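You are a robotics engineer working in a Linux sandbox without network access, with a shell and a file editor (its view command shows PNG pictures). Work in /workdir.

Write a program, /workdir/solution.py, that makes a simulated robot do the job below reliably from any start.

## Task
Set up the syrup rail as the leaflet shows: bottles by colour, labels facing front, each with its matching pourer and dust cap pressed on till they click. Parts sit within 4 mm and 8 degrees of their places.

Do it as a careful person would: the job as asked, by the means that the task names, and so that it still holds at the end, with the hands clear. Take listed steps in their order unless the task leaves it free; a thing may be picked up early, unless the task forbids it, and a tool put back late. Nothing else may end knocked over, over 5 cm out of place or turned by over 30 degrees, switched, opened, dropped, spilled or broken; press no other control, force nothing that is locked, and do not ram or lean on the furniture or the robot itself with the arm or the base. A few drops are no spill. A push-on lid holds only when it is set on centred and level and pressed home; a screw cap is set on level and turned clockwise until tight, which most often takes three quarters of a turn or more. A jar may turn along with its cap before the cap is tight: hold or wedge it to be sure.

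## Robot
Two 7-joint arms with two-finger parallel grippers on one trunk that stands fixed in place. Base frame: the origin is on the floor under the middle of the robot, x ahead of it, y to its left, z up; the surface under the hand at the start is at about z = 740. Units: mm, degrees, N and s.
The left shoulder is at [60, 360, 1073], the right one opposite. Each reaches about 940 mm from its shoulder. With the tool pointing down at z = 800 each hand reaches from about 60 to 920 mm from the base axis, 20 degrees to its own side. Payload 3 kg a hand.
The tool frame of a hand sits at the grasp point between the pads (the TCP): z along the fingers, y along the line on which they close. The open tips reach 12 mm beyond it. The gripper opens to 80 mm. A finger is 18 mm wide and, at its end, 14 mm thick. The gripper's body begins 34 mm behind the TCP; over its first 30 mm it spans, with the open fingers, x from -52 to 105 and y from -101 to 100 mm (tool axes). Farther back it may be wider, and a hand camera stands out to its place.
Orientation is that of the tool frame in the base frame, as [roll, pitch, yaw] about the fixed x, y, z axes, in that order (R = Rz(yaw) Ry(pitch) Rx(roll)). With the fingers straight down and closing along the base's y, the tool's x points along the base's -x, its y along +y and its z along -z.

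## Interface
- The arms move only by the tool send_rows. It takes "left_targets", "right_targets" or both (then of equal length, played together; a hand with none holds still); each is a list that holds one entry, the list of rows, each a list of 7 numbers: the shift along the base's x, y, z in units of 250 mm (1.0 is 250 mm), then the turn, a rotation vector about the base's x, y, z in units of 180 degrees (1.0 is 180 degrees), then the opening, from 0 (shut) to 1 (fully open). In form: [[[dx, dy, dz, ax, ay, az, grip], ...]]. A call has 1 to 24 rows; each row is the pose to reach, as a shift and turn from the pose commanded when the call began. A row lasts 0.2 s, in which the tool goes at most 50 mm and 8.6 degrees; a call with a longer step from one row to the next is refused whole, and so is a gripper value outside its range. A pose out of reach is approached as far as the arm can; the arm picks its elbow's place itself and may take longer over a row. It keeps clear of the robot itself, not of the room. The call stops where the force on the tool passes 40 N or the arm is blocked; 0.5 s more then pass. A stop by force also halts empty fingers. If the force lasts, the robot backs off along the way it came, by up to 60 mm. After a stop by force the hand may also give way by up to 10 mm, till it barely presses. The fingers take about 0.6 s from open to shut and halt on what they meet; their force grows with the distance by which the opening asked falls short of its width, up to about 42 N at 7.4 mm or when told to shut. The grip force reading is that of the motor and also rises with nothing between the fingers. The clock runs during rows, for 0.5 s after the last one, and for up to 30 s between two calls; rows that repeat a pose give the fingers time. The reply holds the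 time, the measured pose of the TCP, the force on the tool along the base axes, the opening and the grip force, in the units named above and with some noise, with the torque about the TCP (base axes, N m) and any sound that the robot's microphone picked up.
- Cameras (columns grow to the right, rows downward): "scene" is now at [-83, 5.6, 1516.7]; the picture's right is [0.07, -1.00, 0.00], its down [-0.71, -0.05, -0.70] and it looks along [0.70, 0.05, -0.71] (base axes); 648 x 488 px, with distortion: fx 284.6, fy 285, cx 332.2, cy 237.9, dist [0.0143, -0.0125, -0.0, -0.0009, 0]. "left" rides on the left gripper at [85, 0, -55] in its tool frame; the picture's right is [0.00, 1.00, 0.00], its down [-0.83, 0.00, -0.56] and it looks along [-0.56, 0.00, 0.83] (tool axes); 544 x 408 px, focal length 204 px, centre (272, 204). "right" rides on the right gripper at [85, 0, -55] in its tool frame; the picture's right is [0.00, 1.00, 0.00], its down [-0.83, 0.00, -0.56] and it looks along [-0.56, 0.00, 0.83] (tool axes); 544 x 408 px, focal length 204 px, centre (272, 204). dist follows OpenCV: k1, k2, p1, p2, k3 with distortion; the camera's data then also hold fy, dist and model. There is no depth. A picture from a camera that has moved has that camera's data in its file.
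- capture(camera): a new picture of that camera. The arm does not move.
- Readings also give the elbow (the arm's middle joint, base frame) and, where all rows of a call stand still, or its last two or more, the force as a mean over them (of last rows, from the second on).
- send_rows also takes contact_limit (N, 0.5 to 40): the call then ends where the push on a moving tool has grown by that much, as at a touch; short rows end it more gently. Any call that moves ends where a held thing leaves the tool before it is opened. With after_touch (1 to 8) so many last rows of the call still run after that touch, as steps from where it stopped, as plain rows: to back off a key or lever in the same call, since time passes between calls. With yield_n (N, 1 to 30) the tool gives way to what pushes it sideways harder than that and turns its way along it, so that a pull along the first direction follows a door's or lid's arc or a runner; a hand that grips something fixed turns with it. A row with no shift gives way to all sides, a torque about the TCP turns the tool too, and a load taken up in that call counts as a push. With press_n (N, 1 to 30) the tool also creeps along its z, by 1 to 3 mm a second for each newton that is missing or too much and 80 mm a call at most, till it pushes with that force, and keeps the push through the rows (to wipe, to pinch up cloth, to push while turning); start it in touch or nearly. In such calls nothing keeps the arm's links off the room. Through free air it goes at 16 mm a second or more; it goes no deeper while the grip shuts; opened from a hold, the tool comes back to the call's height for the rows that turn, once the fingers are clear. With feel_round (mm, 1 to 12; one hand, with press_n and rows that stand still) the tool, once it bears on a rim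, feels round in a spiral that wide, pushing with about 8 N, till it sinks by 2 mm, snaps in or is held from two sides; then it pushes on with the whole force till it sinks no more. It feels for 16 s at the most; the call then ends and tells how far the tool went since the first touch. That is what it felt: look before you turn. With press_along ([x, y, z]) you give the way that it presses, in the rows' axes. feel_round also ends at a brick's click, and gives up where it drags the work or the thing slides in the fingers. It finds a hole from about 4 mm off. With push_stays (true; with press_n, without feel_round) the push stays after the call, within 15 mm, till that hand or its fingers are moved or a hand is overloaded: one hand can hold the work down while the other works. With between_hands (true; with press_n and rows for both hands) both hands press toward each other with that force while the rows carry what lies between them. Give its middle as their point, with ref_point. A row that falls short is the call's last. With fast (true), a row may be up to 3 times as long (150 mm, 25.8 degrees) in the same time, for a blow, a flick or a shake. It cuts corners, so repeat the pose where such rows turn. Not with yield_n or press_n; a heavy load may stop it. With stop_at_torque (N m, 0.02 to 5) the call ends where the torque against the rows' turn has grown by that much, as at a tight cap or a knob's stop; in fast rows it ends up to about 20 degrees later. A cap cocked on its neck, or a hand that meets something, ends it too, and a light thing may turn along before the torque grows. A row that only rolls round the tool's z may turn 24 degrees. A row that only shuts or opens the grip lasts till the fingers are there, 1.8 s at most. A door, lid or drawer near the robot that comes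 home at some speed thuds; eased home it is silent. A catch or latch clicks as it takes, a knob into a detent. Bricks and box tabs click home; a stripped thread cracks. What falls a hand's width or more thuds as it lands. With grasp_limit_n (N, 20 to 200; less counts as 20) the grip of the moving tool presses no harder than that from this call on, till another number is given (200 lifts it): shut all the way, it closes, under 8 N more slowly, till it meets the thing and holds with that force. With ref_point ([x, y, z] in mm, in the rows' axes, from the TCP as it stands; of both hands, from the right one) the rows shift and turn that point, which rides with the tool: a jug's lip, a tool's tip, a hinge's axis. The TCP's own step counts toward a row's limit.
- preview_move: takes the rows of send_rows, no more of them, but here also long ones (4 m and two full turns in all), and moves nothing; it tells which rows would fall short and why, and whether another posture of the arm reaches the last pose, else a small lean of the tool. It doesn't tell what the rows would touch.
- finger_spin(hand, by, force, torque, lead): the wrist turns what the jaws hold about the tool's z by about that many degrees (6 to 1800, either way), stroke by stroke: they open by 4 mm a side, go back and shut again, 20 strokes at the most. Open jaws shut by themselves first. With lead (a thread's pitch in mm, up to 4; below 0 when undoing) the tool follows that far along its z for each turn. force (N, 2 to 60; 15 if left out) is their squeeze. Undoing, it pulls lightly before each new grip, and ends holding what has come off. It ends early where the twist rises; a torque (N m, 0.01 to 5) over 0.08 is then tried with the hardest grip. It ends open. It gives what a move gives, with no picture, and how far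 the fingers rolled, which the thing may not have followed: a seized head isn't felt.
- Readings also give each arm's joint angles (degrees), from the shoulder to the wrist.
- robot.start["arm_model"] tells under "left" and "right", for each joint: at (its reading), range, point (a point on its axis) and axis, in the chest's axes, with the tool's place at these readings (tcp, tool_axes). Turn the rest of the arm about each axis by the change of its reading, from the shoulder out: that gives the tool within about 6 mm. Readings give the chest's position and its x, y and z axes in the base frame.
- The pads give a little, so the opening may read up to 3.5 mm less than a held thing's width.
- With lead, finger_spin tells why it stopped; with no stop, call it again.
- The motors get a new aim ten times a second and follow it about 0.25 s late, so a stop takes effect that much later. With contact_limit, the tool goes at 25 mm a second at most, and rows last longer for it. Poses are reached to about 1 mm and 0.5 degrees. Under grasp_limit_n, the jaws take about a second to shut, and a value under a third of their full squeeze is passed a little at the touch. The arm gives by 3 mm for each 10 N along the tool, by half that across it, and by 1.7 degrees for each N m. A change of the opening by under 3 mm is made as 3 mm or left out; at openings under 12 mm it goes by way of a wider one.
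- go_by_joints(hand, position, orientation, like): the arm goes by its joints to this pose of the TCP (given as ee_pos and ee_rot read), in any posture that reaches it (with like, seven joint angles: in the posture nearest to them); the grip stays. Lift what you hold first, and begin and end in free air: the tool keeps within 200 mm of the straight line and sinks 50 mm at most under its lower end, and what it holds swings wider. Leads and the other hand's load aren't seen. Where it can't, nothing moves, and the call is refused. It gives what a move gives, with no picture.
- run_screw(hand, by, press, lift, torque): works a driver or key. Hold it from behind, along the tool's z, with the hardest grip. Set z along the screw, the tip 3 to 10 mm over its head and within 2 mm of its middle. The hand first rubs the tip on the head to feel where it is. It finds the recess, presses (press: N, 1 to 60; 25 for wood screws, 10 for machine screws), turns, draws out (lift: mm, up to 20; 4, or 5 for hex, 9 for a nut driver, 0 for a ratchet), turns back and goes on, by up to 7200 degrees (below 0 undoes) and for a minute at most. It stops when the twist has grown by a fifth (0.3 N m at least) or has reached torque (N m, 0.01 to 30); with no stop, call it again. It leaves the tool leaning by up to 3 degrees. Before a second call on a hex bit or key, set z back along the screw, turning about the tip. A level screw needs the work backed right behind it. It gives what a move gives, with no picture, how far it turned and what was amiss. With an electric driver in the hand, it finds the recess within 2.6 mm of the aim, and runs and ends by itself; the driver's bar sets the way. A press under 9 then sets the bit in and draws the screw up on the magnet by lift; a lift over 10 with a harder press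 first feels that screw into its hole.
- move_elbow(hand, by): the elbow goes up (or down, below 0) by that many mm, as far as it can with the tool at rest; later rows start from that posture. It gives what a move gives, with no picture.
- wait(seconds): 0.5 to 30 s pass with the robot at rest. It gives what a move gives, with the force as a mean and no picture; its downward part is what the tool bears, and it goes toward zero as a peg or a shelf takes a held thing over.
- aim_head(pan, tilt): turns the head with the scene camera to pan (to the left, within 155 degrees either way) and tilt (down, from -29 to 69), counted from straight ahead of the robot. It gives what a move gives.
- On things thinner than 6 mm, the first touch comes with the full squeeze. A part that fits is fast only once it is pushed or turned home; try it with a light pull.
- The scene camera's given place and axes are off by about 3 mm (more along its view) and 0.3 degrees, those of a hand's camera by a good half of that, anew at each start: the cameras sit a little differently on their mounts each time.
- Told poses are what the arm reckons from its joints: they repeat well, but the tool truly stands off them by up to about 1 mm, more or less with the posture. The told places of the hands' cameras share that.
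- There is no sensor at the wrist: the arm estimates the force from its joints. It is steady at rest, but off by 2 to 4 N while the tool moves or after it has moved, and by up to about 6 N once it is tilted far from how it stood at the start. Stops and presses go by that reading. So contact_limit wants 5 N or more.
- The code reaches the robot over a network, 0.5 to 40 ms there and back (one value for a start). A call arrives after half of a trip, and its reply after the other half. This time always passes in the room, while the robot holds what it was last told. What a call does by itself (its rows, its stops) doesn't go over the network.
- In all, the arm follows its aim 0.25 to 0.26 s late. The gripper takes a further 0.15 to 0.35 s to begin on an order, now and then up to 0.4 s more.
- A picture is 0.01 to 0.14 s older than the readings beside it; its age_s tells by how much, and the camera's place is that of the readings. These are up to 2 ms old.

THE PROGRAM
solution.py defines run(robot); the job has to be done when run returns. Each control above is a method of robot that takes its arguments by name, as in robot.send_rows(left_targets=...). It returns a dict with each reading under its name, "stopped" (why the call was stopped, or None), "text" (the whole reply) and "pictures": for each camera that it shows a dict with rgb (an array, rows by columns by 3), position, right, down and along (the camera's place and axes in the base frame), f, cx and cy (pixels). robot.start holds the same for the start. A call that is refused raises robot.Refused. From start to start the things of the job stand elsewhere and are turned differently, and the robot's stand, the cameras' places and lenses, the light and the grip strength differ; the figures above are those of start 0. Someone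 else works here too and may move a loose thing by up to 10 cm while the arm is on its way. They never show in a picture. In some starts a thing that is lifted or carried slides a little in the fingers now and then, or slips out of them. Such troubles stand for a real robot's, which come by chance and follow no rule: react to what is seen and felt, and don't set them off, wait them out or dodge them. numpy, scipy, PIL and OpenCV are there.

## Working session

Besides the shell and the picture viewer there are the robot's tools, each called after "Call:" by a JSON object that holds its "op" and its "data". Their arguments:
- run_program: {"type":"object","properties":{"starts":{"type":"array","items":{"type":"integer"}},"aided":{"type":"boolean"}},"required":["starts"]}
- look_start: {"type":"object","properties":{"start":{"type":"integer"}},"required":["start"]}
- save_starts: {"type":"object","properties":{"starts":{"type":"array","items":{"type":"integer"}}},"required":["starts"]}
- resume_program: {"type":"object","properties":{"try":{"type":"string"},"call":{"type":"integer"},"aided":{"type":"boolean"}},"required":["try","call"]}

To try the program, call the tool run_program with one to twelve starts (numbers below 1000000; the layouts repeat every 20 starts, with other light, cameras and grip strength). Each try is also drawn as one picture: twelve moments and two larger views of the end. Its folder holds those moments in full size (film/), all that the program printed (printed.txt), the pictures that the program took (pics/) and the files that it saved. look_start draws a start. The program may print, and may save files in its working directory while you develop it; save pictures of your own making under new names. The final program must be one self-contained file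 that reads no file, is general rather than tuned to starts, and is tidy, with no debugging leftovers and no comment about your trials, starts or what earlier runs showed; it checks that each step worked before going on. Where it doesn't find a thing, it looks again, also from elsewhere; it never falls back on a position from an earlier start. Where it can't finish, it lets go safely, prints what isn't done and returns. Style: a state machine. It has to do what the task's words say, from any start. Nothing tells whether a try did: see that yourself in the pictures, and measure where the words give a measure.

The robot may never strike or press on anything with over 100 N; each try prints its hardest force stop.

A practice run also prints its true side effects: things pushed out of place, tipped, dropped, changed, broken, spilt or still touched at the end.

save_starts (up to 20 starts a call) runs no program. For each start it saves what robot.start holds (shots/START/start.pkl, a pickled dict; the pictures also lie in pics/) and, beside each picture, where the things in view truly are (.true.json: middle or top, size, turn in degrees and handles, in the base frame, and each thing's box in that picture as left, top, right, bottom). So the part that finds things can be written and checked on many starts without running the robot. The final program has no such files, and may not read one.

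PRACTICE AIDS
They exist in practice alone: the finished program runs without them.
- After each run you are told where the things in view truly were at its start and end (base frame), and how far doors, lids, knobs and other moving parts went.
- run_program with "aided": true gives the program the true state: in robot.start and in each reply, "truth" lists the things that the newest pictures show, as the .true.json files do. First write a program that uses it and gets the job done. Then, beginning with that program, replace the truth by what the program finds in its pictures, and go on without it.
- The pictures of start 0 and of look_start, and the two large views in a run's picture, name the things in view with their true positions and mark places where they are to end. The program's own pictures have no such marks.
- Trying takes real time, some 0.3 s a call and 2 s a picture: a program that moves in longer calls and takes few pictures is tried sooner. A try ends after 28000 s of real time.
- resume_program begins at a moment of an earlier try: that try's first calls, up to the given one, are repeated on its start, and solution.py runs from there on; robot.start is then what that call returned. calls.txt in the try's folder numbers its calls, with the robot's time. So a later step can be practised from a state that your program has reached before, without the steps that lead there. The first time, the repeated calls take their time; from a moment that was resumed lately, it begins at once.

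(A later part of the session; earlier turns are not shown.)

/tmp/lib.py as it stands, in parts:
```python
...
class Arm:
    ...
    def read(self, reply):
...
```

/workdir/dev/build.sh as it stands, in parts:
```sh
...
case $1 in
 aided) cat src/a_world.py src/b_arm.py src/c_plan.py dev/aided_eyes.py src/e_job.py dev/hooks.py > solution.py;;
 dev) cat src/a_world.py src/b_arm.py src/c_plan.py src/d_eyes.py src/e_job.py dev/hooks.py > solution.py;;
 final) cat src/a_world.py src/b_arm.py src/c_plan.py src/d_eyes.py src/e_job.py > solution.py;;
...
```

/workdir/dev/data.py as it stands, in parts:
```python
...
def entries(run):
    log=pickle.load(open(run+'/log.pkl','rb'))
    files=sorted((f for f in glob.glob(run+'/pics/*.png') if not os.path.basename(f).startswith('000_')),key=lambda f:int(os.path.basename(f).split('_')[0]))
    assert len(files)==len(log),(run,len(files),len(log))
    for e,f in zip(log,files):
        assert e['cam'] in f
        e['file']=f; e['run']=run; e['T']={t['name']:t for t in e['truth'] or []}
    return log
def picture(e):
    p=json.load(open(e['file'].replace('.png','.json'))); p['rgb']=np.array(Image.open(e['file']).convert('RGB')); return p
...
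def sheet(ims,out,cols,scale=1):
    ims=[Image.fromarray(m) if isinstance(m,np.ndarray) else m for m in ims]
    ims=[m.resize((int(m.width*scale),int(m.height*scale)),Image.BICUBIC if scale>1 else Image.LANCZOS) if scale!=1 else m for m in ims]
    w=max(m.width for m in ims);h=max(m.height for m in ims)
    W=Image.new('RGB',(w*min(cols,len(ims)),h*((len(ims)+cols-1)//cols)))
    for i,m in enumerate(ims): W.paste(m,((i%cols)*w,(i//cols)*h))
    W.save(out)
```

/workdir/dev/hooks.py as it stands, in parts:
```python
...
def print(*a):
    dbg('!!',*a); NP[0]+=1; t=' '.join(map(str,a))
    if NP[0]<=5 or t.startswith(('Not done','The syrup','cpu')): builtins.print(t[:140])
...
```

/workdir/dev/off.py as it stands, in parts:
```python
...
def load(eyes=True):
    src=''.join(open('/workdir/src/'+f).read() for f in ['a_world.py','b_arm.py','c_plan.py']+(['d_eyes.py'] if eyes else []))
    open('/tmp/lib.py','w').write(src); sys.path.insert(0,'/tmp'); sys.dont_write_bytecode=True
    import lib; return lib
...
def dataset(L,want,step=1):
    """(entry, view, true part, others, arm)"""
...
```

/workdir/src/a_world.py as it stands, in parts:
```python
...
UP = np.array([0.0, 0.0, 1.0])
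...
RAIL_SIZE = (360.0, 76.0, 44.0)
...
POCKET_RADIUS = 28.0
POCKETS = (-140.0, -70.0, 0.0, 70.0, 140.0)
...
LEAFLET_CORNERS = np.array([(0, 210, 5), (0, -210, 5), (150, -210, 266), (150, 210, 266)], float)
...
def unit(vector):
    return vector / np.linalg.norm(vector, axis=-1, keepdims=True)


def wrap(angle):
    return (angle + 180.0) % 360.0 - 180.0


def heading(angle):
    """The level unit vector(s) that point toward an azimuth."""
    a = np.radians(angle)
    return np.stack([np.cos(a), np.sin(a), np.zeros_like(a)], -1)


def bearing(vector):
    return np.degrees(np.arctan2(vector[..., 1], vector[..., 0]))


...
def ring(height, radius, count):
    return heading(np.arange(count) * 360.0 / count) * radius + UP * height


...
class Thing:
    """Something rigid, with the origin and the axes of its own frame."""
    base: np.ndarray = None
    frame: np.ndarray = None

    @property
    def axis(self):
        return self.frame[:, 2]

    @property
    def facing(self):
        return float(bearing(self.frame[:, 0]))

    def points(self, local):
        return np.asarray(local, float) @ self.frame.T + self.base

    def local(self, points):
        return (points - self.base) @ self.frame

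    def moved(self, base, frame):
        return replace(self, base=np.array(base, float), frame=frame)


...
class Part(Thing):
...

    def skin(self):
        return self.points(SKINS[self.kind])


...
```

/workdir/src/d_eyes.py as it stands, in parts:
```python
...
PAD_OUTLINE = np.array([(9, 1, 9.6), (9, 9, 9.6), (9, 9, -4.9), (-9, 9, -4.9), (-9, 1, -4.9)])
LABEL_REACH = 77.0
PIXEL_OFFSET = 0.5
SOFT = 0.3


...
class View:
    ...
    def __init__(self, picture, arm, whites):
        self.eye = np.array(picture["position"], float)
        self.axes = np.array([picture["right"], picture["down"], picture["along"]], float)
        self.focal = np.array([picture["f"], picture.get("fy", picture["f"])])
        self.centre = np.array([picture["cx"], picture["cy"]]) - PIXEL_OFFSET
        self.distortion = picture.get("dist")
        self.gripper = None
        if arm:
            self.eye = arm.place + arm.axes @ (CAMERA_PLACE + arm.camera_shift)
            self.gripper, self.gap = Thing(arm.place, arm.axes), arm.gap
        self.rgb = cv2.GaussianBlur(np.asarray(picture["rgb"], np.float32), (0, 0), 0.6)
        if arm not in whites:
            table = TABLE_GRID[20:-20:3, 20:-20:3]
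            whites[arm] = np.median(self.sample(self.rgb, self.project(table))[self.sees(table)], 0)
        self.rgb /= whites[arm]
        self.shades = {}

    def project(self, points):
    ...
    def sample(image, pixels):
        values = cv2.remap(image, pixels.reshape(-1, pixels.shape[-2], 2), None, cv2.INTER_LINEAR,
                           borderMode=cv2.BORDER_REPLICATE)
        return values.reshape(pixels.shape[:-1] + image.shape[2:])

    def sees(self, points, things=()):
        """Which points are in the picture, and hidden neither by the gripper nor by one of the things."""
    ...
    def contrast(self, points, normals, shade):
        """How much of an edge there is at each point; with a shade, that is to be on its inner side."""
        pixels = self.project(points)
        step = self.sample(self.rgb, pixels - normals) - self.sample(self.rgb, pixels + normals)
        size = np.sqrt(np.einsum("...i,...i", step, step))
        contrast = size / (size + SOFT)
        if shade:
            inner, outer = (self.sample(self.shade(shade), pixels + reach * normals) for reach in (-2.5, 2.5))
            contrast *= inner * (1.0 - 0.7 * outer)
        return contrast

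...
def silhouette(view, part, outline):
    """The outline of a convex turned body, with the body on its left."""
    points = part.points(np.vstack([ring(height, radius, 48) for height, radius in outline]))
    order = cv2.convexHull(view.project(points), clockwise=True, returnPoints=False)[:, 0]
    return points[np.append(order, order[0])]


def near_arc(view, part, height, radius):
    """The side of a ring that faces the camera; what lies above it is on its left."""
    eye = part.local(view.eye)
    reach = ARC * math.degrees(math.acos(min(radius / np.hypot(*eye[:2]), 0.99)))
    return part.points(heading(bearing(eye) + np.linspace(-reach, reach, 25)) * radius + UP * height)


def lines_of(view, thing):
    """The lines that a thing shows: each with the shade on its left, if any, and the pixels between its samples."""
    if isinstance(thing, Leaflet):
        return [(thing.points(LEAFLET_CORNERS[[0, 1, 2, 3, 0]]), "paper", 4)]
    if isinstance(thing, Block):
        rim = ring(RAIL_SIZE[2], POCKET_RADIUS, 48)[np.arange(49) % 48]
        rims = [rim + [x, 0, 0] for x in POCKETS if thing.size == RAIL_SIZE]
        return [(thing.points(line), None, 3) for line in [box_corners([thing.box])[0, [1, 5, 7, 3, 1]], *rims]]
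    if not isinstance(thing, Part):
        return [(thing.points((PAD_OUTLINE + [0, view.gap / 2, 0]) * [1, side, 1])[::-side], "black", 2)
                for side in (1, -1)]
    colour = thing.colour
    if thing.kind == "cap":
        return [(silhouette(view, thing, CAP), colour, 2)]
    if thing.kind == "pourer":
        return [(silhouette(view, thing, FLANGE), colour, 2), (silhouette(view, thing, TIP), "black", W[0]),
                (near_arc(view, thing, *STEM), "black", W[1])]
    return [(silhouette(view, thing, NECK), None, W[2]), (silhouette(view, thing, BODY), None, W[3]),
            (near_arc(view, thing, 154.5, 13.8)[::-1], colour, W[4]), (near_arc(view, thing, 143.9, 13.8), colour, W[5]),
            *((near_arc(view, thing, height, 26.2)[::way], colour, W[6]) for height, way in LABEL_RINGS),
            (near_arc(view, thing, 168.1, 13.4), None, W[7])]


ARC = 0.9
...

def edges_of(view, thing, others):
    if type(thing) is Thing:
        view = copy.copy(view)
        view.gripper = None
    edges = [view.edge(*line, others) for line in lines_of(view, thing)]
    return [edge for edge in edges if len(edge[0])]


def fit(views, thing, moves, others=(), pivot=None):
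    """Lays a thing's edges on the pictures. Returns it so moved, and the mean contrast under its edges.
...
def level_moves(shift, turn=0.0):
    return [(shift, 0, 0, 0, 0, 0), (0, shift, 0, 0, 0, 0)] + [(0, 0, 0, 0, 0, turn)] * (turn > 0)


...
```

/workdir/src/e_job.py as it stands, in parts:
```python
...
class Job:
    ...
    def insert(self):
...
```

```bash
cd /workdir; cat src/e_job.py; cat dev/hooks.py; cat dev/off.py; cat dev/data.py
```

```text
# --------------------------------------------------------------------------------------
# The job
# --------------------------------------------------------------------------------------

State = enum.Enum("State", "SURVEY CHOOSE READ_LABEL PLAN APPROACH GRASP CARRY INSERT PRESS RELEASE VERIFY "
                           "RECOVER SEARCH INSPECT FINISH DONE")

MOST_TRIES, MOST_HITCHES = 6, 40
PRESS_FORCES = (20.0, 28.0)
LABEL_TOLERANCE = 4.0
HOPS = [(0.0, 0.0)] + [tuple(radius * heading(angle)[:2]) for radius, count in ((2.5, 6), (5.0, 10))
                       for angle in np.arange(count) * 360.0 / count]


class Job:
    def __init__(self, robot):
        self.robot = robot
        self.world = World()
        self.arms = [Arm(robot, side) for side in ("left", "right")]
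        self.planner = Planner(self.world, self.arms)
        self.eyes = Eyes(robot, self.world)
        self.arm = self.part = self.transfer = None
        self.put_off = set()
        self.hitches = 0

    def run(self):
        state = State.SURVEY
        while state is not State.DONE:
            try:
                state = getattr(self, state.name.lower())()
            except (Hitch, self.robot.Refused) as hitch:
                print(f"{state.name.lower()}, {self.part}: {hitch}")
                self.hitches += 1
                state = State.RECOVER if self.hitches < MOST_HITCHES else State.FINISH

    # Ways of getting somewhere.

    def way(self, arm, start, goal, gap, load, before=(), after=()):
        """A route that both the planner and the robot's own preview accept, or None."""
        for route in itertools.islice(self.planner.routes(arm, start, goal, gap, load), 3):
            for other in self.arms:
                if other is not arm and not other.parked and arm is self.arm:
                    self.park(other)
            if arm.can_follow([*before, *route, *after]):
                return route
        return None

    def go(self, arm, goal):
        load = arm.held and (arm.held, arm.held_base, arm.held_frame)
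        route = self.way(arm, arm.pose, goal, arm.gap, load)
        if route:
            arm.move(*route)
            arm.raise_elbow()
        return route is not None

    def park(self, arm):
        if not arm.parked and not self.go(arm, arm.park_pose):
            raise Hitch(f"no way for the {arm.side} arm to its rest")

    def travel(self, arm, goal):
        """Brings an arm to a pose, with the other one out of the way. Returns whether there was a way."""
        self.arm = arm
        return self.go(arm, goal)

    def look_at(self, target, distances, preference, but=()):
        for arm, pose in self.planner.viewpoints(target, distances, preference, but)[:12]:
            if self.travel(arm, pose):
                return self.eyes.look(arm)
        return None

    # The states. Each returns the next one.

    def survey(self):
        views = []
        for arm in self.arms:
            side = arm.kinematics.sense
            above = np.array([*arm.place[:2], 1130.0, 0.0, 0.0])
            arm.move(above, np.array([480.0, side * 230.0, 1130.0, 0.0, 0.0]))
            views.append(self.eyes.look(arm))
            arm.move(arm.park_pose)
        views.append(self.eyes.look_scene())
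        self.eyes.find_all(views)
        rail = self.world.rail
        for turn in (55.0, 125.0):
            view = self.look_at(rail.points((0, 0, 30)), (300.0, 380.0), lambda az: abs(wrap(az - rail.place[2] - turn)))
        tray = self.world.tray
        view = self.look_at(tray.points((0, 0, 30)), (260.0, 320.0), lambda az: 0 * az)
        return State.CHOOSE

    def choose(self):
        world = self.world
        for kind in KINDS:
            waiting = [part for part in world.parts.values() if part.kind == kind and not part.done
                       and part.tries < MOST_TRIES and (kind == "bottle" or world.below(part).done)]
            if waiting:
                if self.put_off.issuperset(waiting):
                    self.put_off.clear()
                    for part in waiting:
                        part.tries += 1
                shoulders = np.array([arm.kinematics.shoulder for arm in self.arms])
                self.part = max(waiting, key=lambda part: (
                    part not in self.put_off, np.linalg.norm(world.seat(part).base - shoulders, axis=1).min()))
                if self.part.base is None:
                    return State.SEARCH
                return State.READ_LABEL if kind == "bottle" and not self.part.label_known else State.PLAN
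        return State.INSPECT

    def look_at_label(self, part):
        view = self.look_at(part.at(75.0), (250.0, 300.0), but=[part],
                            preference=lambda az: 0.5 * abs(abs(wrap(az + 180.0 - part.facing)) - 70.0))
        if view is None:
            raise Hitch("no place to look at the label from")
        if not self.eyes.locate(view, part):
            part.base = None
            raise Hitch("not where it was")
        self.eyes.read_label(view, part)

    def read_label(self):
        self.look_at_label(self.part)
        return State.PLAN

    def plan(self):
        part = self.part
        for transfer in self.planner.transfers(part)[:16]:
            arm, lift = transfer.arm, LIFT[part.kind]
            axes = tool_axes(*transfer.pick[3:])
            load = part, axes.T @ (part.base - transfer.pick[:3]), axes.T @ part.frame
            turn = transfer.azimuth, transfer.pick[4]
            put = np.array([*(transfer.goal.base - tool_axes(*turn) @ load[1]), *turn])
            put = arm.kinematics.within_twist(put)
            ends = raised(transfer.pick, lift), raised(put, lift)
            if (next(self.planner.routes(arm, *ends, part.shape.width, load), None) and self.travel(arm, ends[0])
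                    and self.way(arm, *ends, part.shape.width, load, [transfer.pick, ends[0]], [put])):
                self.transfer = transfer
                return State.APPROACH
        self.put_off.add(part)
        return State.CHOOSE

    def approach(self):
        arm, part = self.arm, self.part
        arm.set_gap(part.shape.opening)
        expected = part.base
        if not self.eyes.locate(self.eyes.look(arm), part):
            part.base = None
            raise Hitch("not where it was")
        if np.linalg.norm(part.base - expected) > 6.0:
            part.label_known = False
            return State.CHOOSE
        self.transfer.pick[:3] = part.at(part.shape.grip_height)
        return State.GRASP

    def grasp(self):
        arm, part, pick = self.arm, self.part, self.transfer.pick
        part.tries += 1
        arm.move(raised(pick, LIFT[part.kind]))
        if arm.lower(pick, step=5.0, limit=7.0):
            raise Hitch("touched something on the way down")
        self.eyes.look(arm)
        arm.set_gap(0.0)
        if abs(arm.gap - part.shape.width + 1.0) > 3.5:
            raise Hitch(f"the fingers closed to {arm.gap:.1f} mm")
        part.base = part.base - arm.axes[:, 1] * ((part.at(part.shape.grip_height) - arm.place) @ arm.axes[:, 1])
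        arm.hold(part)
        arm.move(raised(pick, LIFT[part.kind]), step=12.0)
        if not self.eyes.locate_in_hand(self.eyes.look(arm), arm):
            raise Hitch("not seen in the hand")
        return State.CARRY

    def put_pose(self):
        arm, goal = self.arm, self.transfer.goal
        azimuth = self.transfer.azimuth
        if self.part.kind == "bottle" and self.transfer.final:
            azimuth = arm.pose[3] + wrap(goal.facing - self.part.facing)
        return arm.kinematics.within_twist(arm.pose_to_bring(goal.base, azimuth))

    def carry(self):
        arm, part = self.arm, self.part
        for _ in range(4):
            above = raised(self.put_pose(), LIFT[part.kind])
            if not self.travel(arm, above):
                raise Hitch("no way to its place")
            view = self.eyes.look(arm)
            if not self.eyes.locate_in_hand(view, arm):
                raise Hitch("not seen in the hand")
            if self.transfer.final:
                if not self.eyes.locate(view, self.world.below(part)):
                    raise Hitch("its place is not where it was")
                self.transfer.goal = self.world.seat(part)
            if abs(raised(self.put_pose(), LIFT[part.kind]) - above).max() < 4.0:
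                return State.INSERT
        raise Hitch("it does not keep still in the hand")

    def insert(self):
        arm, part, goal = self.arm, self.part, self.transfer.goal
        for hop in HOPS:
            pose = self.put_pose() + [*hop, 0, 0, 0]
            arm.move(raised(pose, part.shape.entry + 6.0), step=12.0)
            arm.lower(raised(pose, -4.0))
            if part.base[2] - goal.base[2] < part.shape.entry / 3:
                return State.PRESS if self.transfer.final and part.kind != "bottle" else State.RELEASE
            arm.move(raised(arm.pose, 6.0))
            if not self.eyes.locate_in_hand(self.eyes.look(arm), arm):
                raise Hitch("not seen in the hand")
        raise Hitch("it does not go in")

    def press(self):
        if not any(self.arm.press(force) for force in PRESS_FORCES):
            print(f"press, {self.part}: no click")
        return State.RELEASE

    def release(self):
        arm, part = self.arm, self.part
        arm.held = None
        part.base = np.array([*part.base[:2], self.transfer.goal.base[2]])
        part.frame = spin(part.facing)
        arm.set_gap(part.shape.opening)
        arm.back_off(LIFT[part.kind])
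        return State.VERIFY

    def verify(self):
        part = self.part
        if not self.eyes.locate(self.eyes.look(self.arm), part):
            part.base = None
            raise Hitch("not where it was set down")
        if self.transfer.final:
            seat = self.world.seat(part)
            part.done = np.linalg.norm(part.base - seat.base) < 4.0
            if part.kind == "bottle":
                self.look_at_label(part)
                part.done &= abs(wrap(part.facing - seat.facing)) < LABEL_TOLERANCE
        self.put_off.clear()
        return State.CHOOSE

    def recover(self):
        arm, part = self.arm, self.part
        if arm is None:
            return State.FINISH
        if arm.held:
            if arm.gap > part.shape.width - 5.0 and self.eyes.locate_in_hand(self.eyes.look(arm), arm):
                arm.back_off(45.0)
                part.tries += 1
                return State.CARRY if part.tries < MOST_TRIES else State.FINISH
            arm.held = part.base = None
        arm.set_gap(part.shape.opening)
        arm.back_off(45.0)
        self.eyes.look(arm)
        return State.CHOOSE

    def search(self):
        for arm in self.arms:
            self.park(arm)
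        views = [self.eyes.look_scene()]
        for arm in self.arms:
            if self.travel(arm, np.array([480.0, arm.kinematics.sense * 230.0, 1130.0, 0.0, 0.0])):
                views.append(self.eyes.look(arm))
        self.eyes.find_all(views)
        if self.part.base is None or not self.part.upright:
            self.part.tries = MOST_TRIES
        return State.CHOOSE

    def inspect(self):
        return State.FINISH

    def finish(self):
        self.arm = None
        for arm in self.arms:
            try:
                self.park(arm)
            except Hitch as hitch:
                print(hitch)
        missing = [str(part) for part in self.world.parts.values() if not part.done]
        print("Not done: " + ", ".join(missing) if missing else "The syrup rail is set up.")
        return State.DONE


def run(robot):
    Job(robot).run()

# ---------------- development hooks (not part of the final program) ----------------
import pickle, time, traceback, builtins
np.set_printoptions(precision=1, suppress=True, linewidth=200)
DBG=[]
def dbg(*a): DBG.append(' '.join(map(str,a)))
NP=[0]
def print(*a):
    dbg('!!',*a); NP[0]+=1; t=' '.join(map(str,a))
    if NP[0]<=5 or t.startswith(('Not done','The syrup','cpu')): builtins.print(t[:140])
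class Spy:
    def __init__(s,robot):
        s._r=robot; s.start=robot.start; s.Refused=robot.Refused; s.log=[]; s.job=None; s.state=''; s.n=0; s.t=0
    def __getattr__(s,name):
        f=getattr(s._r,name)
        def g(**kw):
            s.n+=1
            r=f(**kw); s.t=r.get('time_s',s.t)
            if name=='capture':
                j=s.job; arm={a.side:a for a in j.arms}.get(kw['camera'])
                s.log.append(dict(n=s.n,cam=kw['camera'],state=s.state,part=str(j.part),truth=r.get('truth'),
                    arm=arm and dict(place=arm.place,axes=arm.axes,gap=arm.gap,shift=arm.camera_shift,held=arm.held and (str(arm.held),arm.held_base,arm.held_frame)),
                    parts={str(p):(p.base,p.frame,p.done) for p in j.world.parts.values()},
                    blocks={k:getattr(j.world,k) and getattr(j.world,k).place.copy() for k in ('rail','tray','leaflet')},pockets=dict(j.world.pockets)))
                dbg('    #%d picture'%s.n,kw['camera'])
            elif name=='preview_move':
                if 'short' in r['text']: dbg('    #%d'%s.n,r['text'])
            else:
                extra=[('touch' if 'as much as was asked' in l else l[:200]) for l in r['text'].split('\n') if l and not any(l.startswith(k) for k in ('left_','right_','chest','head','time_s','left joints','right joints','stops so far','truth'))]
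                side=kw.get('hand') or ('left' if 'left_targets' in kw else 'right')
                dbg('    #%d'%s.n,name[:4],side[0],np.array(r[side+'_ee_pos']),'q',np.round(r[side+'_joint angles']).astype(int),'F',np.array(r[side+'_ft_force']),'gap',r[side+'_finger_gap'],*extra)
            return r
        return g
def run(robot):
    spy=Spy(robot); job=Job(spy); spy.job=job
    for st in State:
        n=st.name.lower()
        if hasattr(job,n):
            def mk(f,n):
                def g():
                    spy.state=n
                    if n=='approach':
                        t=job.transfer; dbg('#%d t=%.0f'%(spy.n,spy.t),job.part,t.arm.side,'pick',t.pick,'az %.0f'%wrap(t.azimuth),'cost %.0f'%t.cost,'' if t.final else 'RELAY %s'%t.goal.base)
                    else: dbg('  [%s]'%n)
                    return f()
                return g
            setattr(job,n,mk(getattr(job,n),n))
    t0=time.process_time()
    try: job.run()
    finally:
        pickle.dump(spy.log,open('log.pkl','wb')); print('cpu %.0f s, %d pictures'%(time.process_time()-t0,len(spy.log)))
        open('debug.txt','w').write('\n'.join(DBG)+'\n')
"""offline helpers: truth -> things"""
import sys,glob; sys.path.insert(0,'/workdir/dev')
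from data import *
import cv2
def load(eyes=True):
    src=''.join(open('/workdir/src/'+f).read() for f in ['a_world.py','b_arm.py','c_plan.py']+(['d_eyes.py'] if eyes else []))
    open('/tmp/lib.py','w').write(src); sys.path.insert(0,'/tmp'); sys.dont_write_bytecode=True
    import lib; return lib
RUNS=['runs/008_start0']+sorted(glob.glob('runs/01[123]_*'),key=lambda r:int(r.split('start')[1]))
NAMES={'red':'grenadine','green':'mint','yellow':'banana','blue':'curacao','purple':'violet'}
def tname(p): return {'bottle':f'small {NAMES[p.colour]} bottle','pourer':f'{p.colour} pourer','cap':f'{p.colour} dust cap'}[p.kind]
MID={'bottle':84,'pourer':15.75,'cap':13}
def true_world(L,e,es=None):
    w=L.World()
    for p in w.parts.values():
        b,f,d=e['parts'][str(p)]; p.base,p.frame,p.done=b,f,d
        t=e['T'].get(tname(p))
        if t:
            p.base=np.array(t['centre'])-L.UP*MID[p.kind]; p.frame=L.spin(t['yaw']-90 if p.kind=='bottle' else 0)
            if abs(p.base[2]-764)<1: p.base[2]=764
    last=(es or [e])[-1]['blocks']
    pl=lambda a:(np.array([a[0],a[1],740.]),L.spin(a[2]))
    w.rail=L.Block(*pl(last['rail']),L.RAIL_SIZE); w.tray=L.Block(*pl(last['tray']),L.TRAY_SIZE); w.leaflet=L.Leaflet(*pl(last['leaflet']))
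    w.pockets=dict(zip(L.COLOURS,L.POCKETS))
    return w
np.set_printoptions(precision=2,suppress=True,linewidth=200)

class FakeArm:
    def __init__(s,e,shift=np.zeros(3)):
        a=e['arm']; s.side=e['cam']; s.place,s.axes,s.gap=a['place'],a['axes'],a['gap']; s.camera_shift=shift; s.held=None
    def hold(s,part):
        s.held=part; s.held_base=s.axes.T@(part.base-s.place); s.held_frame=s.axes.T@part.frame
def draw(L,view,edges,scale=4,crop=None,colour=(0,255,0)):
    im=cv2.resize(np.clip(view.rgb*170,0,255).astype(np.uint8),None,fx=scale,fy=scale,interpolation=cv2.INTER_CUBIC)
    pts=[]
    for ed in edges:
        if len(ed[0])==0: continue
        px=view.project(ed[0]); pts.append(px)
        for q,n in zip((px+0.5)*scale-0.5,ed[1]):
            cv2.circle(im,(int(q[0]*16),int(q[1]*16)),16,colour if ed[2] else (255,0,255),-1,cv2.LINE_AA,4)
    if crop and pts:
        pts=np.vstack(pts); c=((pts.min(0)+pts.max(0))/2*scale).astype(int)
        im=cv2.copyMakeBorder(im,crop[1],crop[1],crop[0],crop[0],0)
        im=im[c[1]+crop[1]//2:c[1]+crop[1]//2+crop[1],c[0]+crop[0]//2:c[0]+crop[0]//2+crop[0]]
    return (im[::-1,::-1] if view.gripper is not None else im).copy()
class Rig:
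    """views of a run with white balance and pad calibration"""
    def __init__(s,L,run):
        s.L=L; s.es=entries(run); s.white={}; s.shift={}
        for e in s.es[:3]:
            a=FakeArm(e) if e['arm'] else None; w={}; v=L.View(picture(e),a,w); s.white[e['cam']]=list(w.values())[0]
            if a:
                th,_=L.fit([v],v.gripper,np.hstack([np.eye(3)*6,np.zeros((3,3))])); s.shift[e['cam']]=-v.gripper.local(th.base)
    def view(s,e):
        s.arm=a=FakeArm(e,s.shift[e['cam']]) if e['arm'] else None
        return s.L.View(picture(e),a,{a:s.white[e['cam']]})
def part_of(w,e): c,k=e['part'].split(); return w.parts[k,c]
def cropped(v,point,half):
    c=v.project(point[None])[0].astype(int); x0,y0=max(0,c[0]-half[0]),max(0,c[1]-half[1])
    v.rgb=v.rgb[y0:y0+2*half[1],x0:x0+2*half[0]].copy(); v.centre=v.centre-[x0,y0]; v.shades={}; return v
def dataset(L,want,step=1):
    """(entry, view, true part, others, arm)"""
    out=[]
    for r in RUNS[::step]:
        rig=Rig(L,r)
        for e in rig.es:
            if e['part']=='None' or not e['arm']: continue
            w=true_world(L,e,rig.es); p=want(e,w,part_of(w,e))
            if p is None or tname(p) not in e['T']: continue
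            v=cropped(rig.view(e),p.at(110 if p.kind=='bottle' else 15),(70,125) if p.kind=='bottle' else (45,80))
            out.append((e,v,p,[t for t in w.things() if t is not p],rig.arm))
    return out
import pickle,glob,json,os,numpy as np
from PIL import Image
def entries(run):
    log=pickle.load(open(run+'/log.pkl','rb'))
    files=sorted((f for f in glob.glob(run+'/pics/*.png') if not os.path.basename(f).startswith('000_')),key=lambda f:int(os.path.basename(f).split('_')[0]))
    assert len(files)==len(log),(run,len(files),len(log))
    for e,f in zip(log,files):
        assert e['cam'] in f
        e['file']=f; e['run']=run; e['T']={t['name']:t for t in e['truth'] or []}
    return log
def picture(e):
    p=json.load(open(e['file'].replace('.png','.json'))); p['rgb']=np.array(Image.open(e['file']).convert('RGB')); return p
def find(run,n): return next(e for e in entries(run) if e['n']==n)
def sheet(ims,out,cols,scale=1):
    ims=[Image.fromarray(m) if isinstance(m,np.ndarray) else m for m in ims]
    ims=[m.resize((int(m.width*scale),int(m.height*scale)),Image.BICUBIC if scale>1 else Image.LANCZOS) if scale!=1 else m for m in ims]
    w=max(m.width for m in ims);h=max(m.height for m in ims)
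    W=Image.new('RGB',(w*min(cols,len(ims)),h*((len(ims)+cols-1)//cols)))
    for i,m in enumerate(ims): W.paste(m,((i%cols)*w,(i//cols)*h))
    W.save(out)
```

```bash
cd /workdir; cat dev/ev_survey.py; echo ------; cat dev/ev_parts.py; echo ------; cat dev/ev_hand.py; echo -----; cat dev/aided_eyes.py
```

```text
import sys,time; sys.path.insert(0,'dev')
from off import *
L=load(); ims=[]
for r in RUNS:
    rig=Rig(L,r); vs=[rig.view(e) for e in rig.es[:3]]; w=true_world(L,rig.es[3],rig.es); w.rail=true_world(L,rig.es[3]).rail
    out=[]; t=time.time(); found=[]
    for th,sh,c in((w.rail,'steel',None),(w.tray,'wood',None),(w.leaflet,'paper',L.LEAFLET_CORNERS)):
        if c is None: c=L.box_corners([th.box])[0,[1,5,7,3]]
        s,b,f=L.scan(vs,sh,*L.face_pattern(c),np.arange(0,360 if sh=='paper' else 180,4.))
        q,sp=L.fit(vs,th.moved(b,f),L.level_moves(14,4)); found.append(q)
        d=(q.facing-th.facing+90)%180-90
        out.append('%s %.2f %4.1f> %4.1f %4.1f %.2f |'%(sh[0],s,np.linalg.norm(b-th.base),np.linalg.norm(q.base-th.base),d,sp))
    o=[]
    for c in L.COLOURS:
        p=w.parts['bottle',c]
        s,b,f=L.scan(vs,c,np.vstack([L.ring(h,rr,6) for h,rr in((75,15),(112,15),(125,12),(148,8))]),L.ring(148,40,8),[0.])
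        q,sp=L.fit(vs,p.moved(b,f),L.level_moves(14))
        o.append((s,np.linalg.norm(b-p.base),np.linalg.norm(q.base-p.base),sp))
    o=np.array(o); print('%-8s'%r[9:],*out,'b %.2f %4.1f> %4.1f %.2f'%(o[:,0].min(),o[:,1].max(),o[:,2].max(),o[:,3].min()),'%.1fs'%(time.time()-t))
    if len(ims)<12:
        for v in vs[1:]: ims.append(draw(L,v,sum([L.edges_of(v,q,()) for q in found],[]),2,(640,520)))
sheet(ims,'v/a.png',4,0.75)
------
import sys,time; sys.path.insert(0,'dev')
from off import *
L=load(); rng=np.random.default_rng(0)
R={}; ims={}
for r in RUNS[::int(sys.argv[1]) if len(sys.argv)>1 else 1]:
    rig=Rig(L,r)
    for e in rig.es:
        if e['state'] not in('approach','carry','verify','read_label'): continue
        w=true_world(L,e,rig.es); p=part_of(w,e)
        if e['state']=='carry':
            if p.kind=='bottle' or not w.below(p).done: continue
            if np.linalg.norm((p.base-w.below(p).base)[:2])>20: continue
            p=w.below(p)
        if tname(p) not in e['T']: continue
        v=rig.view(e); others=[t for t in w.things() if t is not p]
        t=time.time()
        q,s=L.fit([v],p.moved(p.base+[*rng.uniform(-5,5,2),0],p.frame),L.level_moves(9),others)
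        az=L.bearing(p.base-v.eye); d=L.spin(az).T@(q.base-p.base)
        k=(p.kind,e['state']); R.setdefault(k,[]).append([*d[:2],s,time.time()-t,RUNS.index(r),e['n']])
        ims.setdefault(p.kind,[]).append((np.hypot(*d[:2]),e['run'],e['n'],draw(L,v,L.edges_of(v,q,others),4 if p.kind=='bottle' else 5,(320,480) if p.kind=='bottle' else (240,280))))
for k in sorted(R):
    a=np.array(R[k]); err=np.hypot(*(a[:,:2]-np.median(a[:,:2],0)).T)
    print(k,len(a),'median',np.median(a[:,:2],0),'sd',a[:,:2].std(0),'err95/max',np.percentile(err,[95,100]),'support',np.percentile(a[:,2],[0,2,50]),'t %.2f'%a[:,3].mean())
for k,v in ims.items():
    n=6 if k=='bottle' else 8
    worst=sorted(v,key=lambda x:-x[0])[:n]; print(k,[(round(float(x[0]),1),x[1][5:],x[2]) for x in worst[:3]])
    sheet([x[3] for x in [v[i] for i in rng.choice(len(v),n)]+worst],'v/%s.png'%k,n)
------
import sys,time; sys.path.insert(0,'dev')
from off import *
L=load(); R={}; ims=[]; n=0
D=dataset(L,lambda e,w,p:p if e['arm']['held'] else None)[int(sys.argv[1])::2]
for e,v,p,oth,a in D:
    x,y,z=a.axes.T; O=np.zeros(3); F=L.spin(L.bearing(y)-90); f=F[:,0]
    prior=p.moved(a.place+a.axes@e['arm']['held'][1],a.axes@e['arm']['held'][2]); t=time.time()
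    near,s1=L.fit([v],prior,[(*1.5*f,*O),(*1.0*y,*O)])
    far,s2=max((L.fit([v],prior.moved(near.base-d*L.UP,prior.frame),[(*11*f,*O),(*2.5*L.UP,*O),(*O,*4*y)][:3 if p.kind=='bottle' and len(sys.argv)>2 else 2],pivot=a.place) for d in range(-5,26,5)),key=lambda x:x[1])
    mid=MID[p.kind]*(p.kind!='bottle')
    err=lambda q:(F.T@(q.at(mid)-p.at(mid)))
    tilt=np.degrees(far.axis@F[:,0])
    R.setdefault(p.kind,[]).append([*err(prior),*err(near)[:2],*err(far)[[0,2]],tilt,s1,s2,time.time()-t])
    if np.linalg.norm(err(prior))>2.5 or s2>1.2*s1 or np.linalg.norm(err(far))>4:
        n+=1
        if n<8: print(e['run'][5:],e['n'],p,'prior',err(prior).round(1),'far',err(far).round(1),'tilt %.1f/%d s %.2f %.2f'%(tilt,e['T'][tname(p)]['tilt'],s1,s2))
        ims.append(draw(L,v,L.edges_of(v,far,()),2,(200,460)))
print(n)
for k,a in R.items():
    a=np.array(a); a=a[np.linalg.norm(a[:,:3],axis=1)<2]
    print(k,len(a),'near xy, far xz tilt, s1 s2 t'); a=a[:,3:]; print(' med',np.median(a,0),'sd',a.std(0)); print(' min',a.min(0),'max',a.max(0),'ratio',np.percentile(a[:,6]/a[:,5],[50,95,100]))
sheet(ims[:9],'v/h%s.png'%sys.argv[1],9)
-----
import pickle
NAMES={'red':'grenadine','green':'mint','yellow':'banana','blue':'curacao','purple':'violet'}
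def tname(p): return {'bottle':f'small {NAMES[p.colour]} bottle','pourer':f'{p.colour} pourer','cap':f'{p.colour} dust cap'}[p.kind]
MID={'bottle':84,'pourer':15.75,'cap':13}
class Eyes:
    def __init__(s,robot,world): s.robot,s.world=robot,world; s.seen={}
    def grab(s,cam):
        r=s.robot.capture(camera=cam); t={x['name']:x for x in r['truth']}; s.seen.update(t)
        if 'leaflet' in t and s.world.leaflet:
            l=t['leaflet']; s.world.leaflet=Leaflet(np.array([*(np.array(l['centre'])-75*heading(l['yaw']+90))[:2],l['yaw']+90]))
        if 'drying block' in t and s.world.tray:
            l=t['drying block']; s.world.tray.place=np.array([*l['centre'][:2],l['yaw']+90])
        return t
    def look(s,arm): return s.grab(arm.side)
    def look_scene(s): return s.grab('scene')
    def setp(s,p,t):
        p.base=np.array(t['centre'])-UP*MID[p.kind]; p.frame=spin(t['yaw']-90 if p.kind=='bottle' else 0)
        if abs(p.base[2]-764)<1: p.base[2]=764
        if t['tilt']>20:
            p.frame=p.frame@Rotation.from_euler('x',90,degrees=True).as_matrix(); p.base=np.array(t['centre'])-p.axis*MID[p.kind]
    def find_all(s,views):
        w=s.world; th=s.seen
        r=th['syrup rail']; w.rail=Block(RAIL_SIZE,np.array([*r['centre'][:2],r['yaw']])); w.pockets=dict(zip(COLOURS,POCKETS))
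        for p in w.parts.values():
            if any(tname(p) in v for v in views): s.setp(p,th[tname(p)])
        if w.tray is None:
            m=np.mean([p.base for p in w.parts.values() if p.kind!='bottle'],0)
            w.tray=Block(TRAY_SIZE,np.array([*m[:2],th['red pourer']['yaw']+90]))
            w.tray_holes=w.tray.local(np.array([w.parts['pourer',c].base for c in COLOURS]))
            w.leaflet=Leaflet(np.array([w.tray.corners()[:,0].max()+30,m[1]-100,0]))
    def locate(s,view,p):
        if isinstance(p,Block):
            r=s.seen['syrup rail']; new=np.array([*r['centre'][:2],r['yaw']])
            if abs(new-p.place).max()>1.5: print('RAIL MOVED',p.place,new)
            p.place=new; return True
        if tname(p) not in view: return False
        old=p.base.copy(); s.setp(p,view[tname(p)])
        if np.linalg.norm(old-p.base)>2: (print if np.linalg.norm(old-p.base)>5 else dbg)('MOVED',p,old,view[tname(p)])
        return p.upright
    def read_label(s,view,p): p.label_known=True
    def locate_in_hand(s,view,arm):
        p=arm.held; t=view.get(tname(p))
        if t is None: return False
        d=arm.axes.T@(np.array(t['centre'])-p.at(MID[p.kind]))
        if np.linalg.norm(d)>1.3 or t['tilt']>1 or (p.kind=='bottle' and abs(wrap(t['yaw']-90-p.facing))>1.5):
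            (print if np.linalg.norm(d)>2.5 or t['tilt']>1 else dbg)('INHAND',p,'shift(tool)',d,'tilt',t['tilt'],'dyaw %.1f'%wrap(t['yaw']-90-p.facing))
            if np.linalg.norm(d)>40: return False
            p.base=p.base+arm.axes@d
            if p.kind=='bottle': p.frame=spin(wrap(t['yaw']-90-p.facing))@p.frame
            arm.hold(p)
        return True
```

View /workdir/start0/pics/000_scene.png

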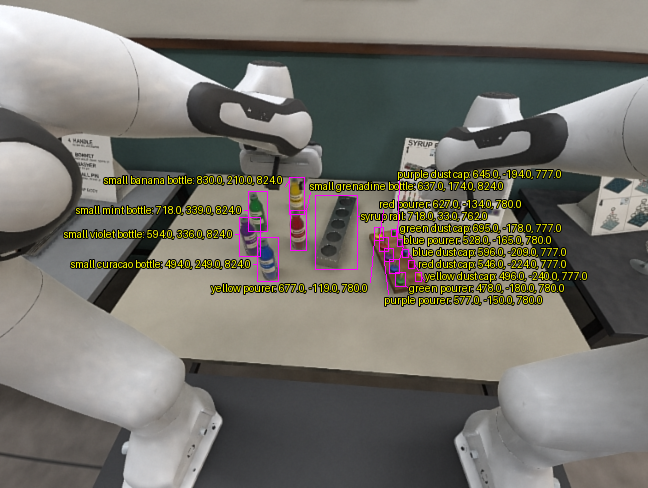

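```bash
cd /workdir; cat > /tmp/s1.py <<'E'
import sys; sys.path.insert(0,'dev')
from data import *
ims=[]
for r in ['runs/011_start3','runs/013_start17']:
    es=entries(r)
    for e in es[:8]:
        if e['cam']=='scene': continue
        im=picture(e)['rgb'][::-1,::-1]; ims.append(np.ascontiguousarray(im))
    print([(e['n'],e['cam'][0],e['state']) for e in es[:14]])
    ims=ims[:6] if len(ims)<8 else ims[:12]
sheet(ims,'v/a.png',3)
E
python3 /tmp/s1.py
```

```text
[(2, 'l', 'survey'), (5, 'r', 'survey'), (7, 's', 'survey'), (11, 'l', 'survey'), (14, 'l', 'survey'), (17, 'l', 'survey'), (20, 'l', 'read_label'), (24, 'l', 'approach'), (27, 'l', 'grasp'), (30, 'l', 'grasp'), (32, 'l', 'recover'), (36, 'l', 'recover'), (41, 'l', 'carry'), (47, 'l', 'verify')]
[(2, 'l', 'survey'), (5, 'r', 'survey'), (7, 's', 'survey'), (11, 'l', 'survey'), (16, 'l', 'survey'), (19, 'l', 'survey'), (22, 'l', 'read_label'), (29, 'l', 'approach'), (32, 'l', 'grasp'), (35, 'l', 'grasp'), (39, 'l', 'carry'), (45, 'l', 'verify'), (49, 'l', 'verify'), (53, 'l', 'read_label')]
```

View /workdir/v/a.png

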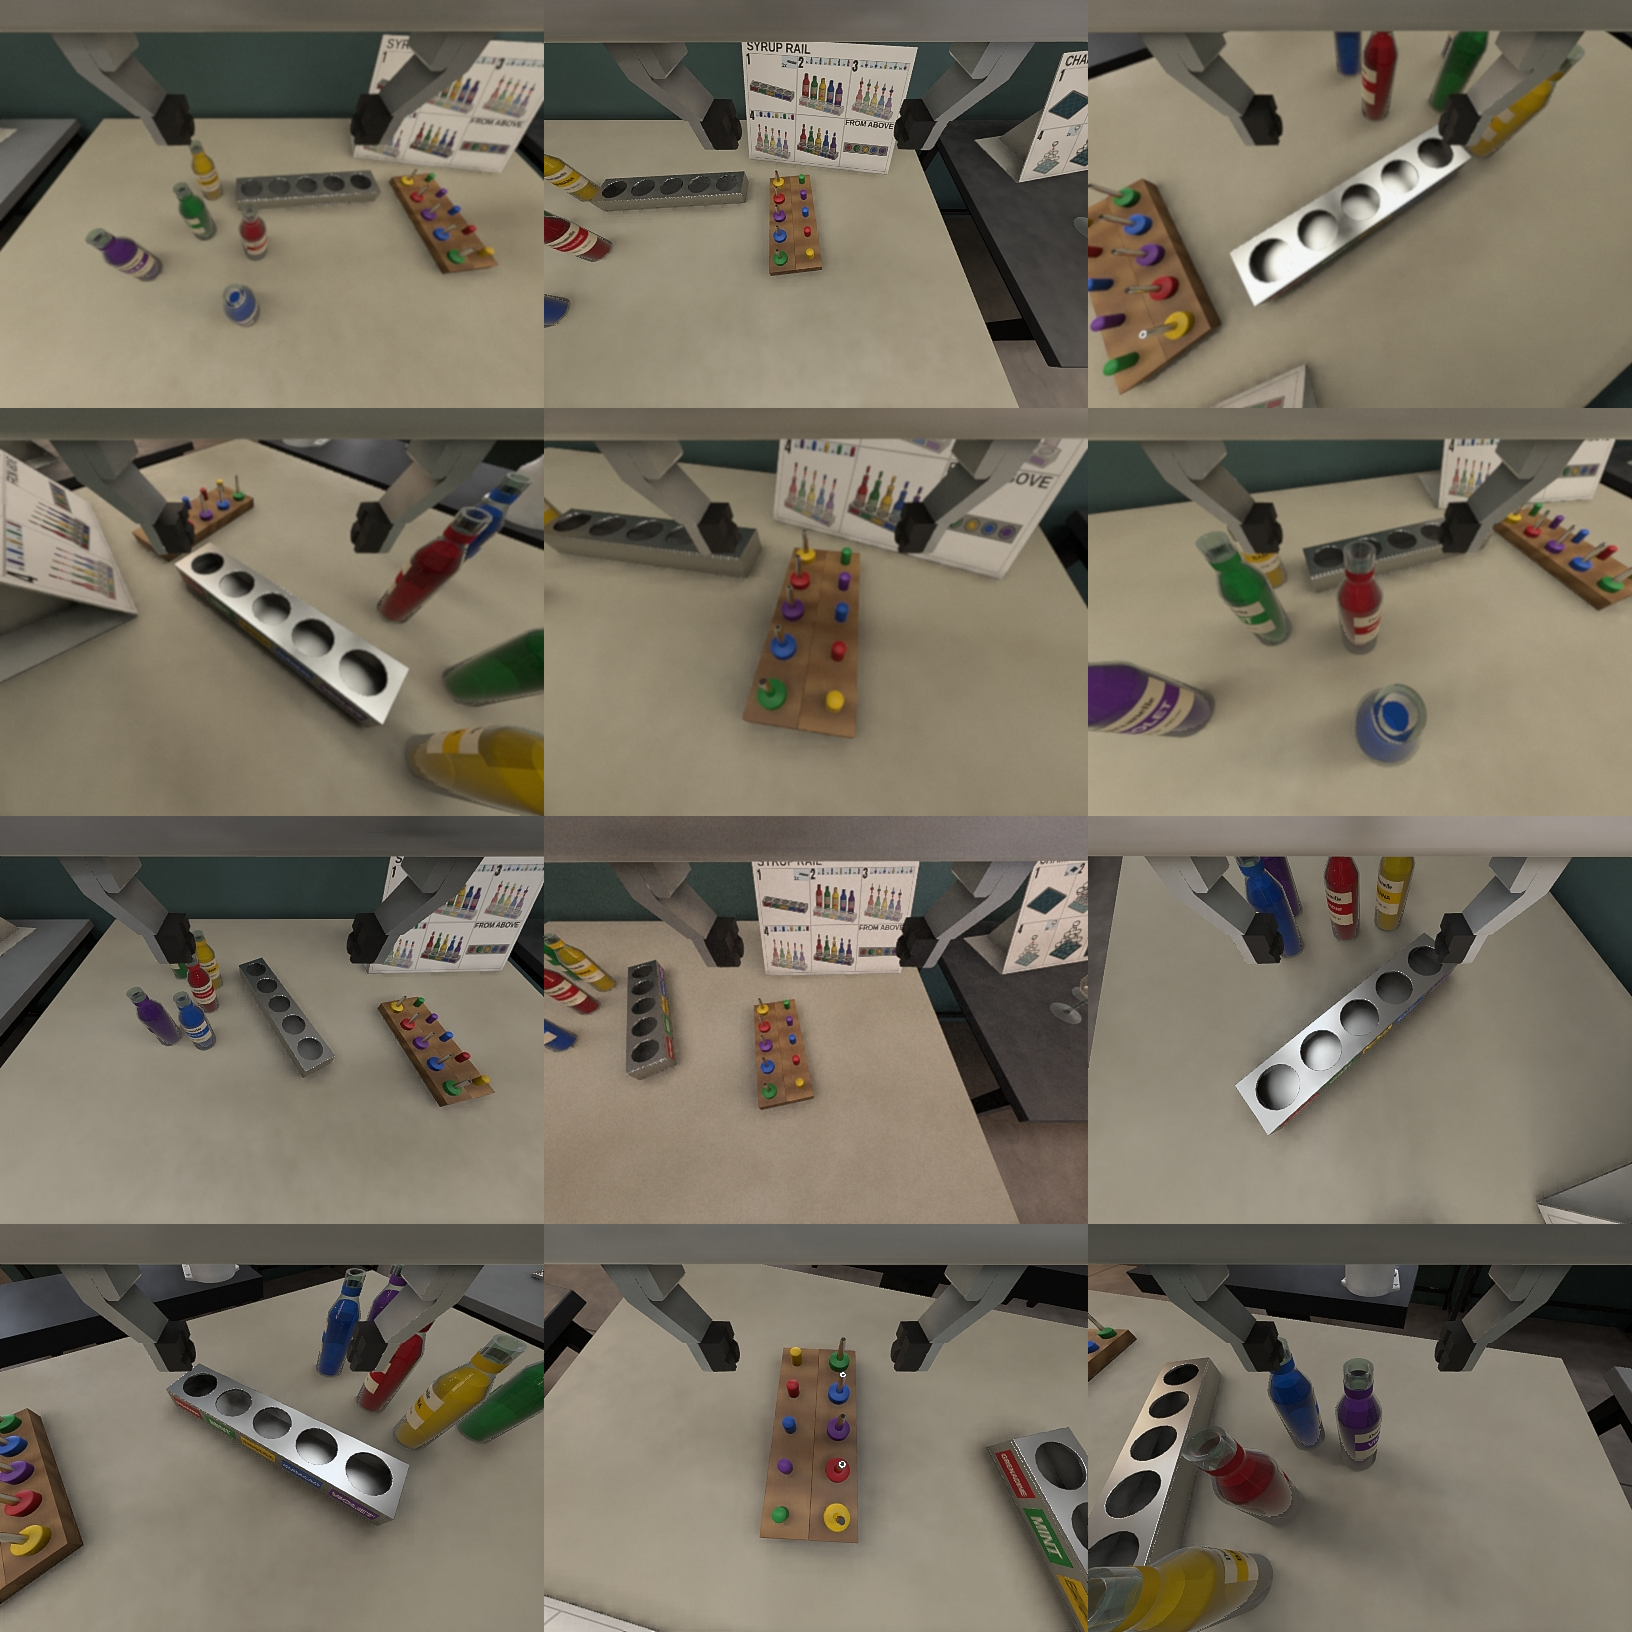

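```bash
cd /workdir; python3 - <<'E'
s=open('src/d_eyes.py').read()
a=s.index('def lines_of'); b=s.index('def edges_of')
s=s[:a]+'''def lines_of(view, thing):
    """The lines that a thing shows: each with the shade on its left, if any, and the pixels between its samples."""
    if isinstance(thing, Leaflet):
        return [(thing.points(LEAFLET_CORNERS[[0, 1, 2, 3, 0]]), "paper", 4)]
    if isinstance(thing, Block):
        rim = ring(RAIL_SIZE[2], POCKET_RADIUS, 48)[np.arange(49) % 48]
        rims = [rim + [x, 0, 0] for x in POCKETS if thing.size == RAIL_SIZE]
        return [(thing.points(line), None, 3) for line in [thing.top[[0, 1, 2, 3, 0]], *rims]]
    if not isinstance(thing, Part):
        return [(thing.points((PAD_OUTLINE + [0, view.gap / 2, 0]) * [1, side, 1])[::-side], "black", 2)
                for side in (1, -1)]
    shades = {"own": thing.colour, "black": "black", "glass": None}
    return ([(silhouette(view, thing, outline), shades[shade], spacing)
             for outline, shade, spacing in SILHOUETTES[thing.kind]]
            + [(near_arc(view, thing, height, radius)[::side], shades[shade], spacing)
               for height, radius, side, shade, spacing in RINGS[thing.kind]])


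'''+s[b:]
s=s.replace('''LABEL_REACH = 77.0
PIXEL_OFFSET = 0.5
SOFT = 0.3
''','''# The edges that a part shows. Outlines of its pieces: (height, radius) pairs, shade, pixels between samples.
SILHOUETTES = {
    "bottle": [(((143.7, 13.7), (168, 13.7)), "glass", 1.5), (((4, 25.9), (108, 25.9), (140, 13.5)), "glass", 4)],
    "pourer": [(((0, 14.4), (10.5, 14.3)), "own", 2), (((50.1, 2.5),), "black", 1)],
    "cap": [(((0.3, 7.8), (22, 7.8), (24.2, 6.3), (25.7, 3)), "own", 2)],
}
# Rings on it: height, radius, whether the shade lies above (1) or below (-1), shade, pixels between samples.
RINGS = {
    "bottle": [(168.1, 13.4, 1, "glass", 1.5), (154.5, 13.8, -1, "own", 1), (143.9, 13.8, 1, "own", 1.5),
               (104, 26.2, 1, "own", 4), (85, 26.2, -1, "own", 4), (65.5, 26.2, 1, "own", 4)],
    "pourer": [(-18.5, 6.4, 1, "black", 2)],
    "cap": [],
}
# Rings (height, radius) that lie inside a part's own colour from wherever it is seen.
PATCHES = {"bottle": ((75, 15), (112, 15), (125, 12), (148, 8)), "pourer": ((5, 10), (9, 10)),
           "cap": ((6, 3), (13, 3), (20, 3))}
LABEL_RADIUS, LABEL_REACH = 26.2, 77.0
LABEL_PAPER = np.r_[46.0:62.0:2.0, 88.0:103.0:2.0]  # heights at which a label is pale
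''')
s=s.replace('- PIXEL_OFFSET','- 0.5').replace('(size + SOFT)','(size + 0.3)').replace('reach = ARC *','reach = 0.9 *')
s=s.rstrip('\n')+'''


def label_of(views, bottle, others):
    """The way that a bottle's label faces, and whether one of its ends was seen squarely enough to be sure."""
    angles = np.arange(0.0, 360.0, 1.0)
    points = bottle.points(heading(angles) * LABEL_RADIUS + LABEL_PAPER[:, None, None] * UP)
    cover = np.zeros(len(angles))
    ends = np.zeros(len(angles))
    for view in views:
        squarely = unit(bottle.local(view.eye)[:2] - heading(angles)[:, :2] * LABEL_RADIUS)
        squarely = (squarely * heading(angles)[:, :2]).sum(1)
        seen = view.sees(points, others) & (squarely > 0.35)
        pixels = view.project(points)
        pale = 1.0 - 2.0 * view.sample(view.shade(bottle.colour), pixels)
        cover += (pale * seen).mean(0) * squarely
        light = view.sample(view.rgb.min(2), pixels)
        after, before = np.roll(light, -6, 1), np.roll(light, 6, 1)
        both = np.roll(seen, -6, 1) & np.roll(seen, 6, 1)
        ends += ((after - before) * both).mean(0) * squarely
    match = (abs(wrap(angles - angles[:, None])) < LABEL_REACH) @ cover
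    return match, ends
'''
open('src/d_eyes.py','w').write(s)
s=open('src/a_world.py').read()
s=s.replace('''    def skin(self):
        x, y, z = self.size
        grid''','''    @property
    def top(self):
        return np.array([(-1, -1, 2), (1, -1, 2), (1, 1, 2), (-1, 1, 2)]) * self.size / 2

    def skin(self):
        x, y, z = self.size
        grid''')
open('src/a_world.py','w').write(s)
E
cat > dev/ev_label.py <<'E'
import sys,time; sys.path.insert(0,'dev')
from off import *
L=load(); rng=np.random.default_rng(0)
D=dataset(L,lambda e,w,p:p if p.kind=='bottle' and e['state'] in('read_label','verify') and np.linalg.norm(e['arm']['place'][:2]-p.base[:2])>25 else None)
pickle.dump(D,open('/tmp/label.pkl','wb'))
print(len(D))
ims=[]
for e,v,p,oth,a in [D[i] for i in rng.choice(len(D),40)]:
    q,s=L.fit([v],p,L.level_moves(6),oth)
    az=L.bearing(q.local(v.eye)); an=az+np.arange(-80,80,1.)
    pts=q.points(L.heading(an)*26.2+np.arange(112,34,-0.5)[:,None,None]*L.UP)
    im=np.clip(v.sample(v.rgb,v.project(pts))*170,0,255).astype(np.uint8)
    for ed in(-77,77):
        c=int(L.wrap(ed-az)+80)
        if 0<=c<160: im[:12,c]=255; im[-12:,c]=255
    ims.append(im)
sheet(ims,'v/a.png',10)
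E
python3 dev/ev_label.py
```

```text
232
```

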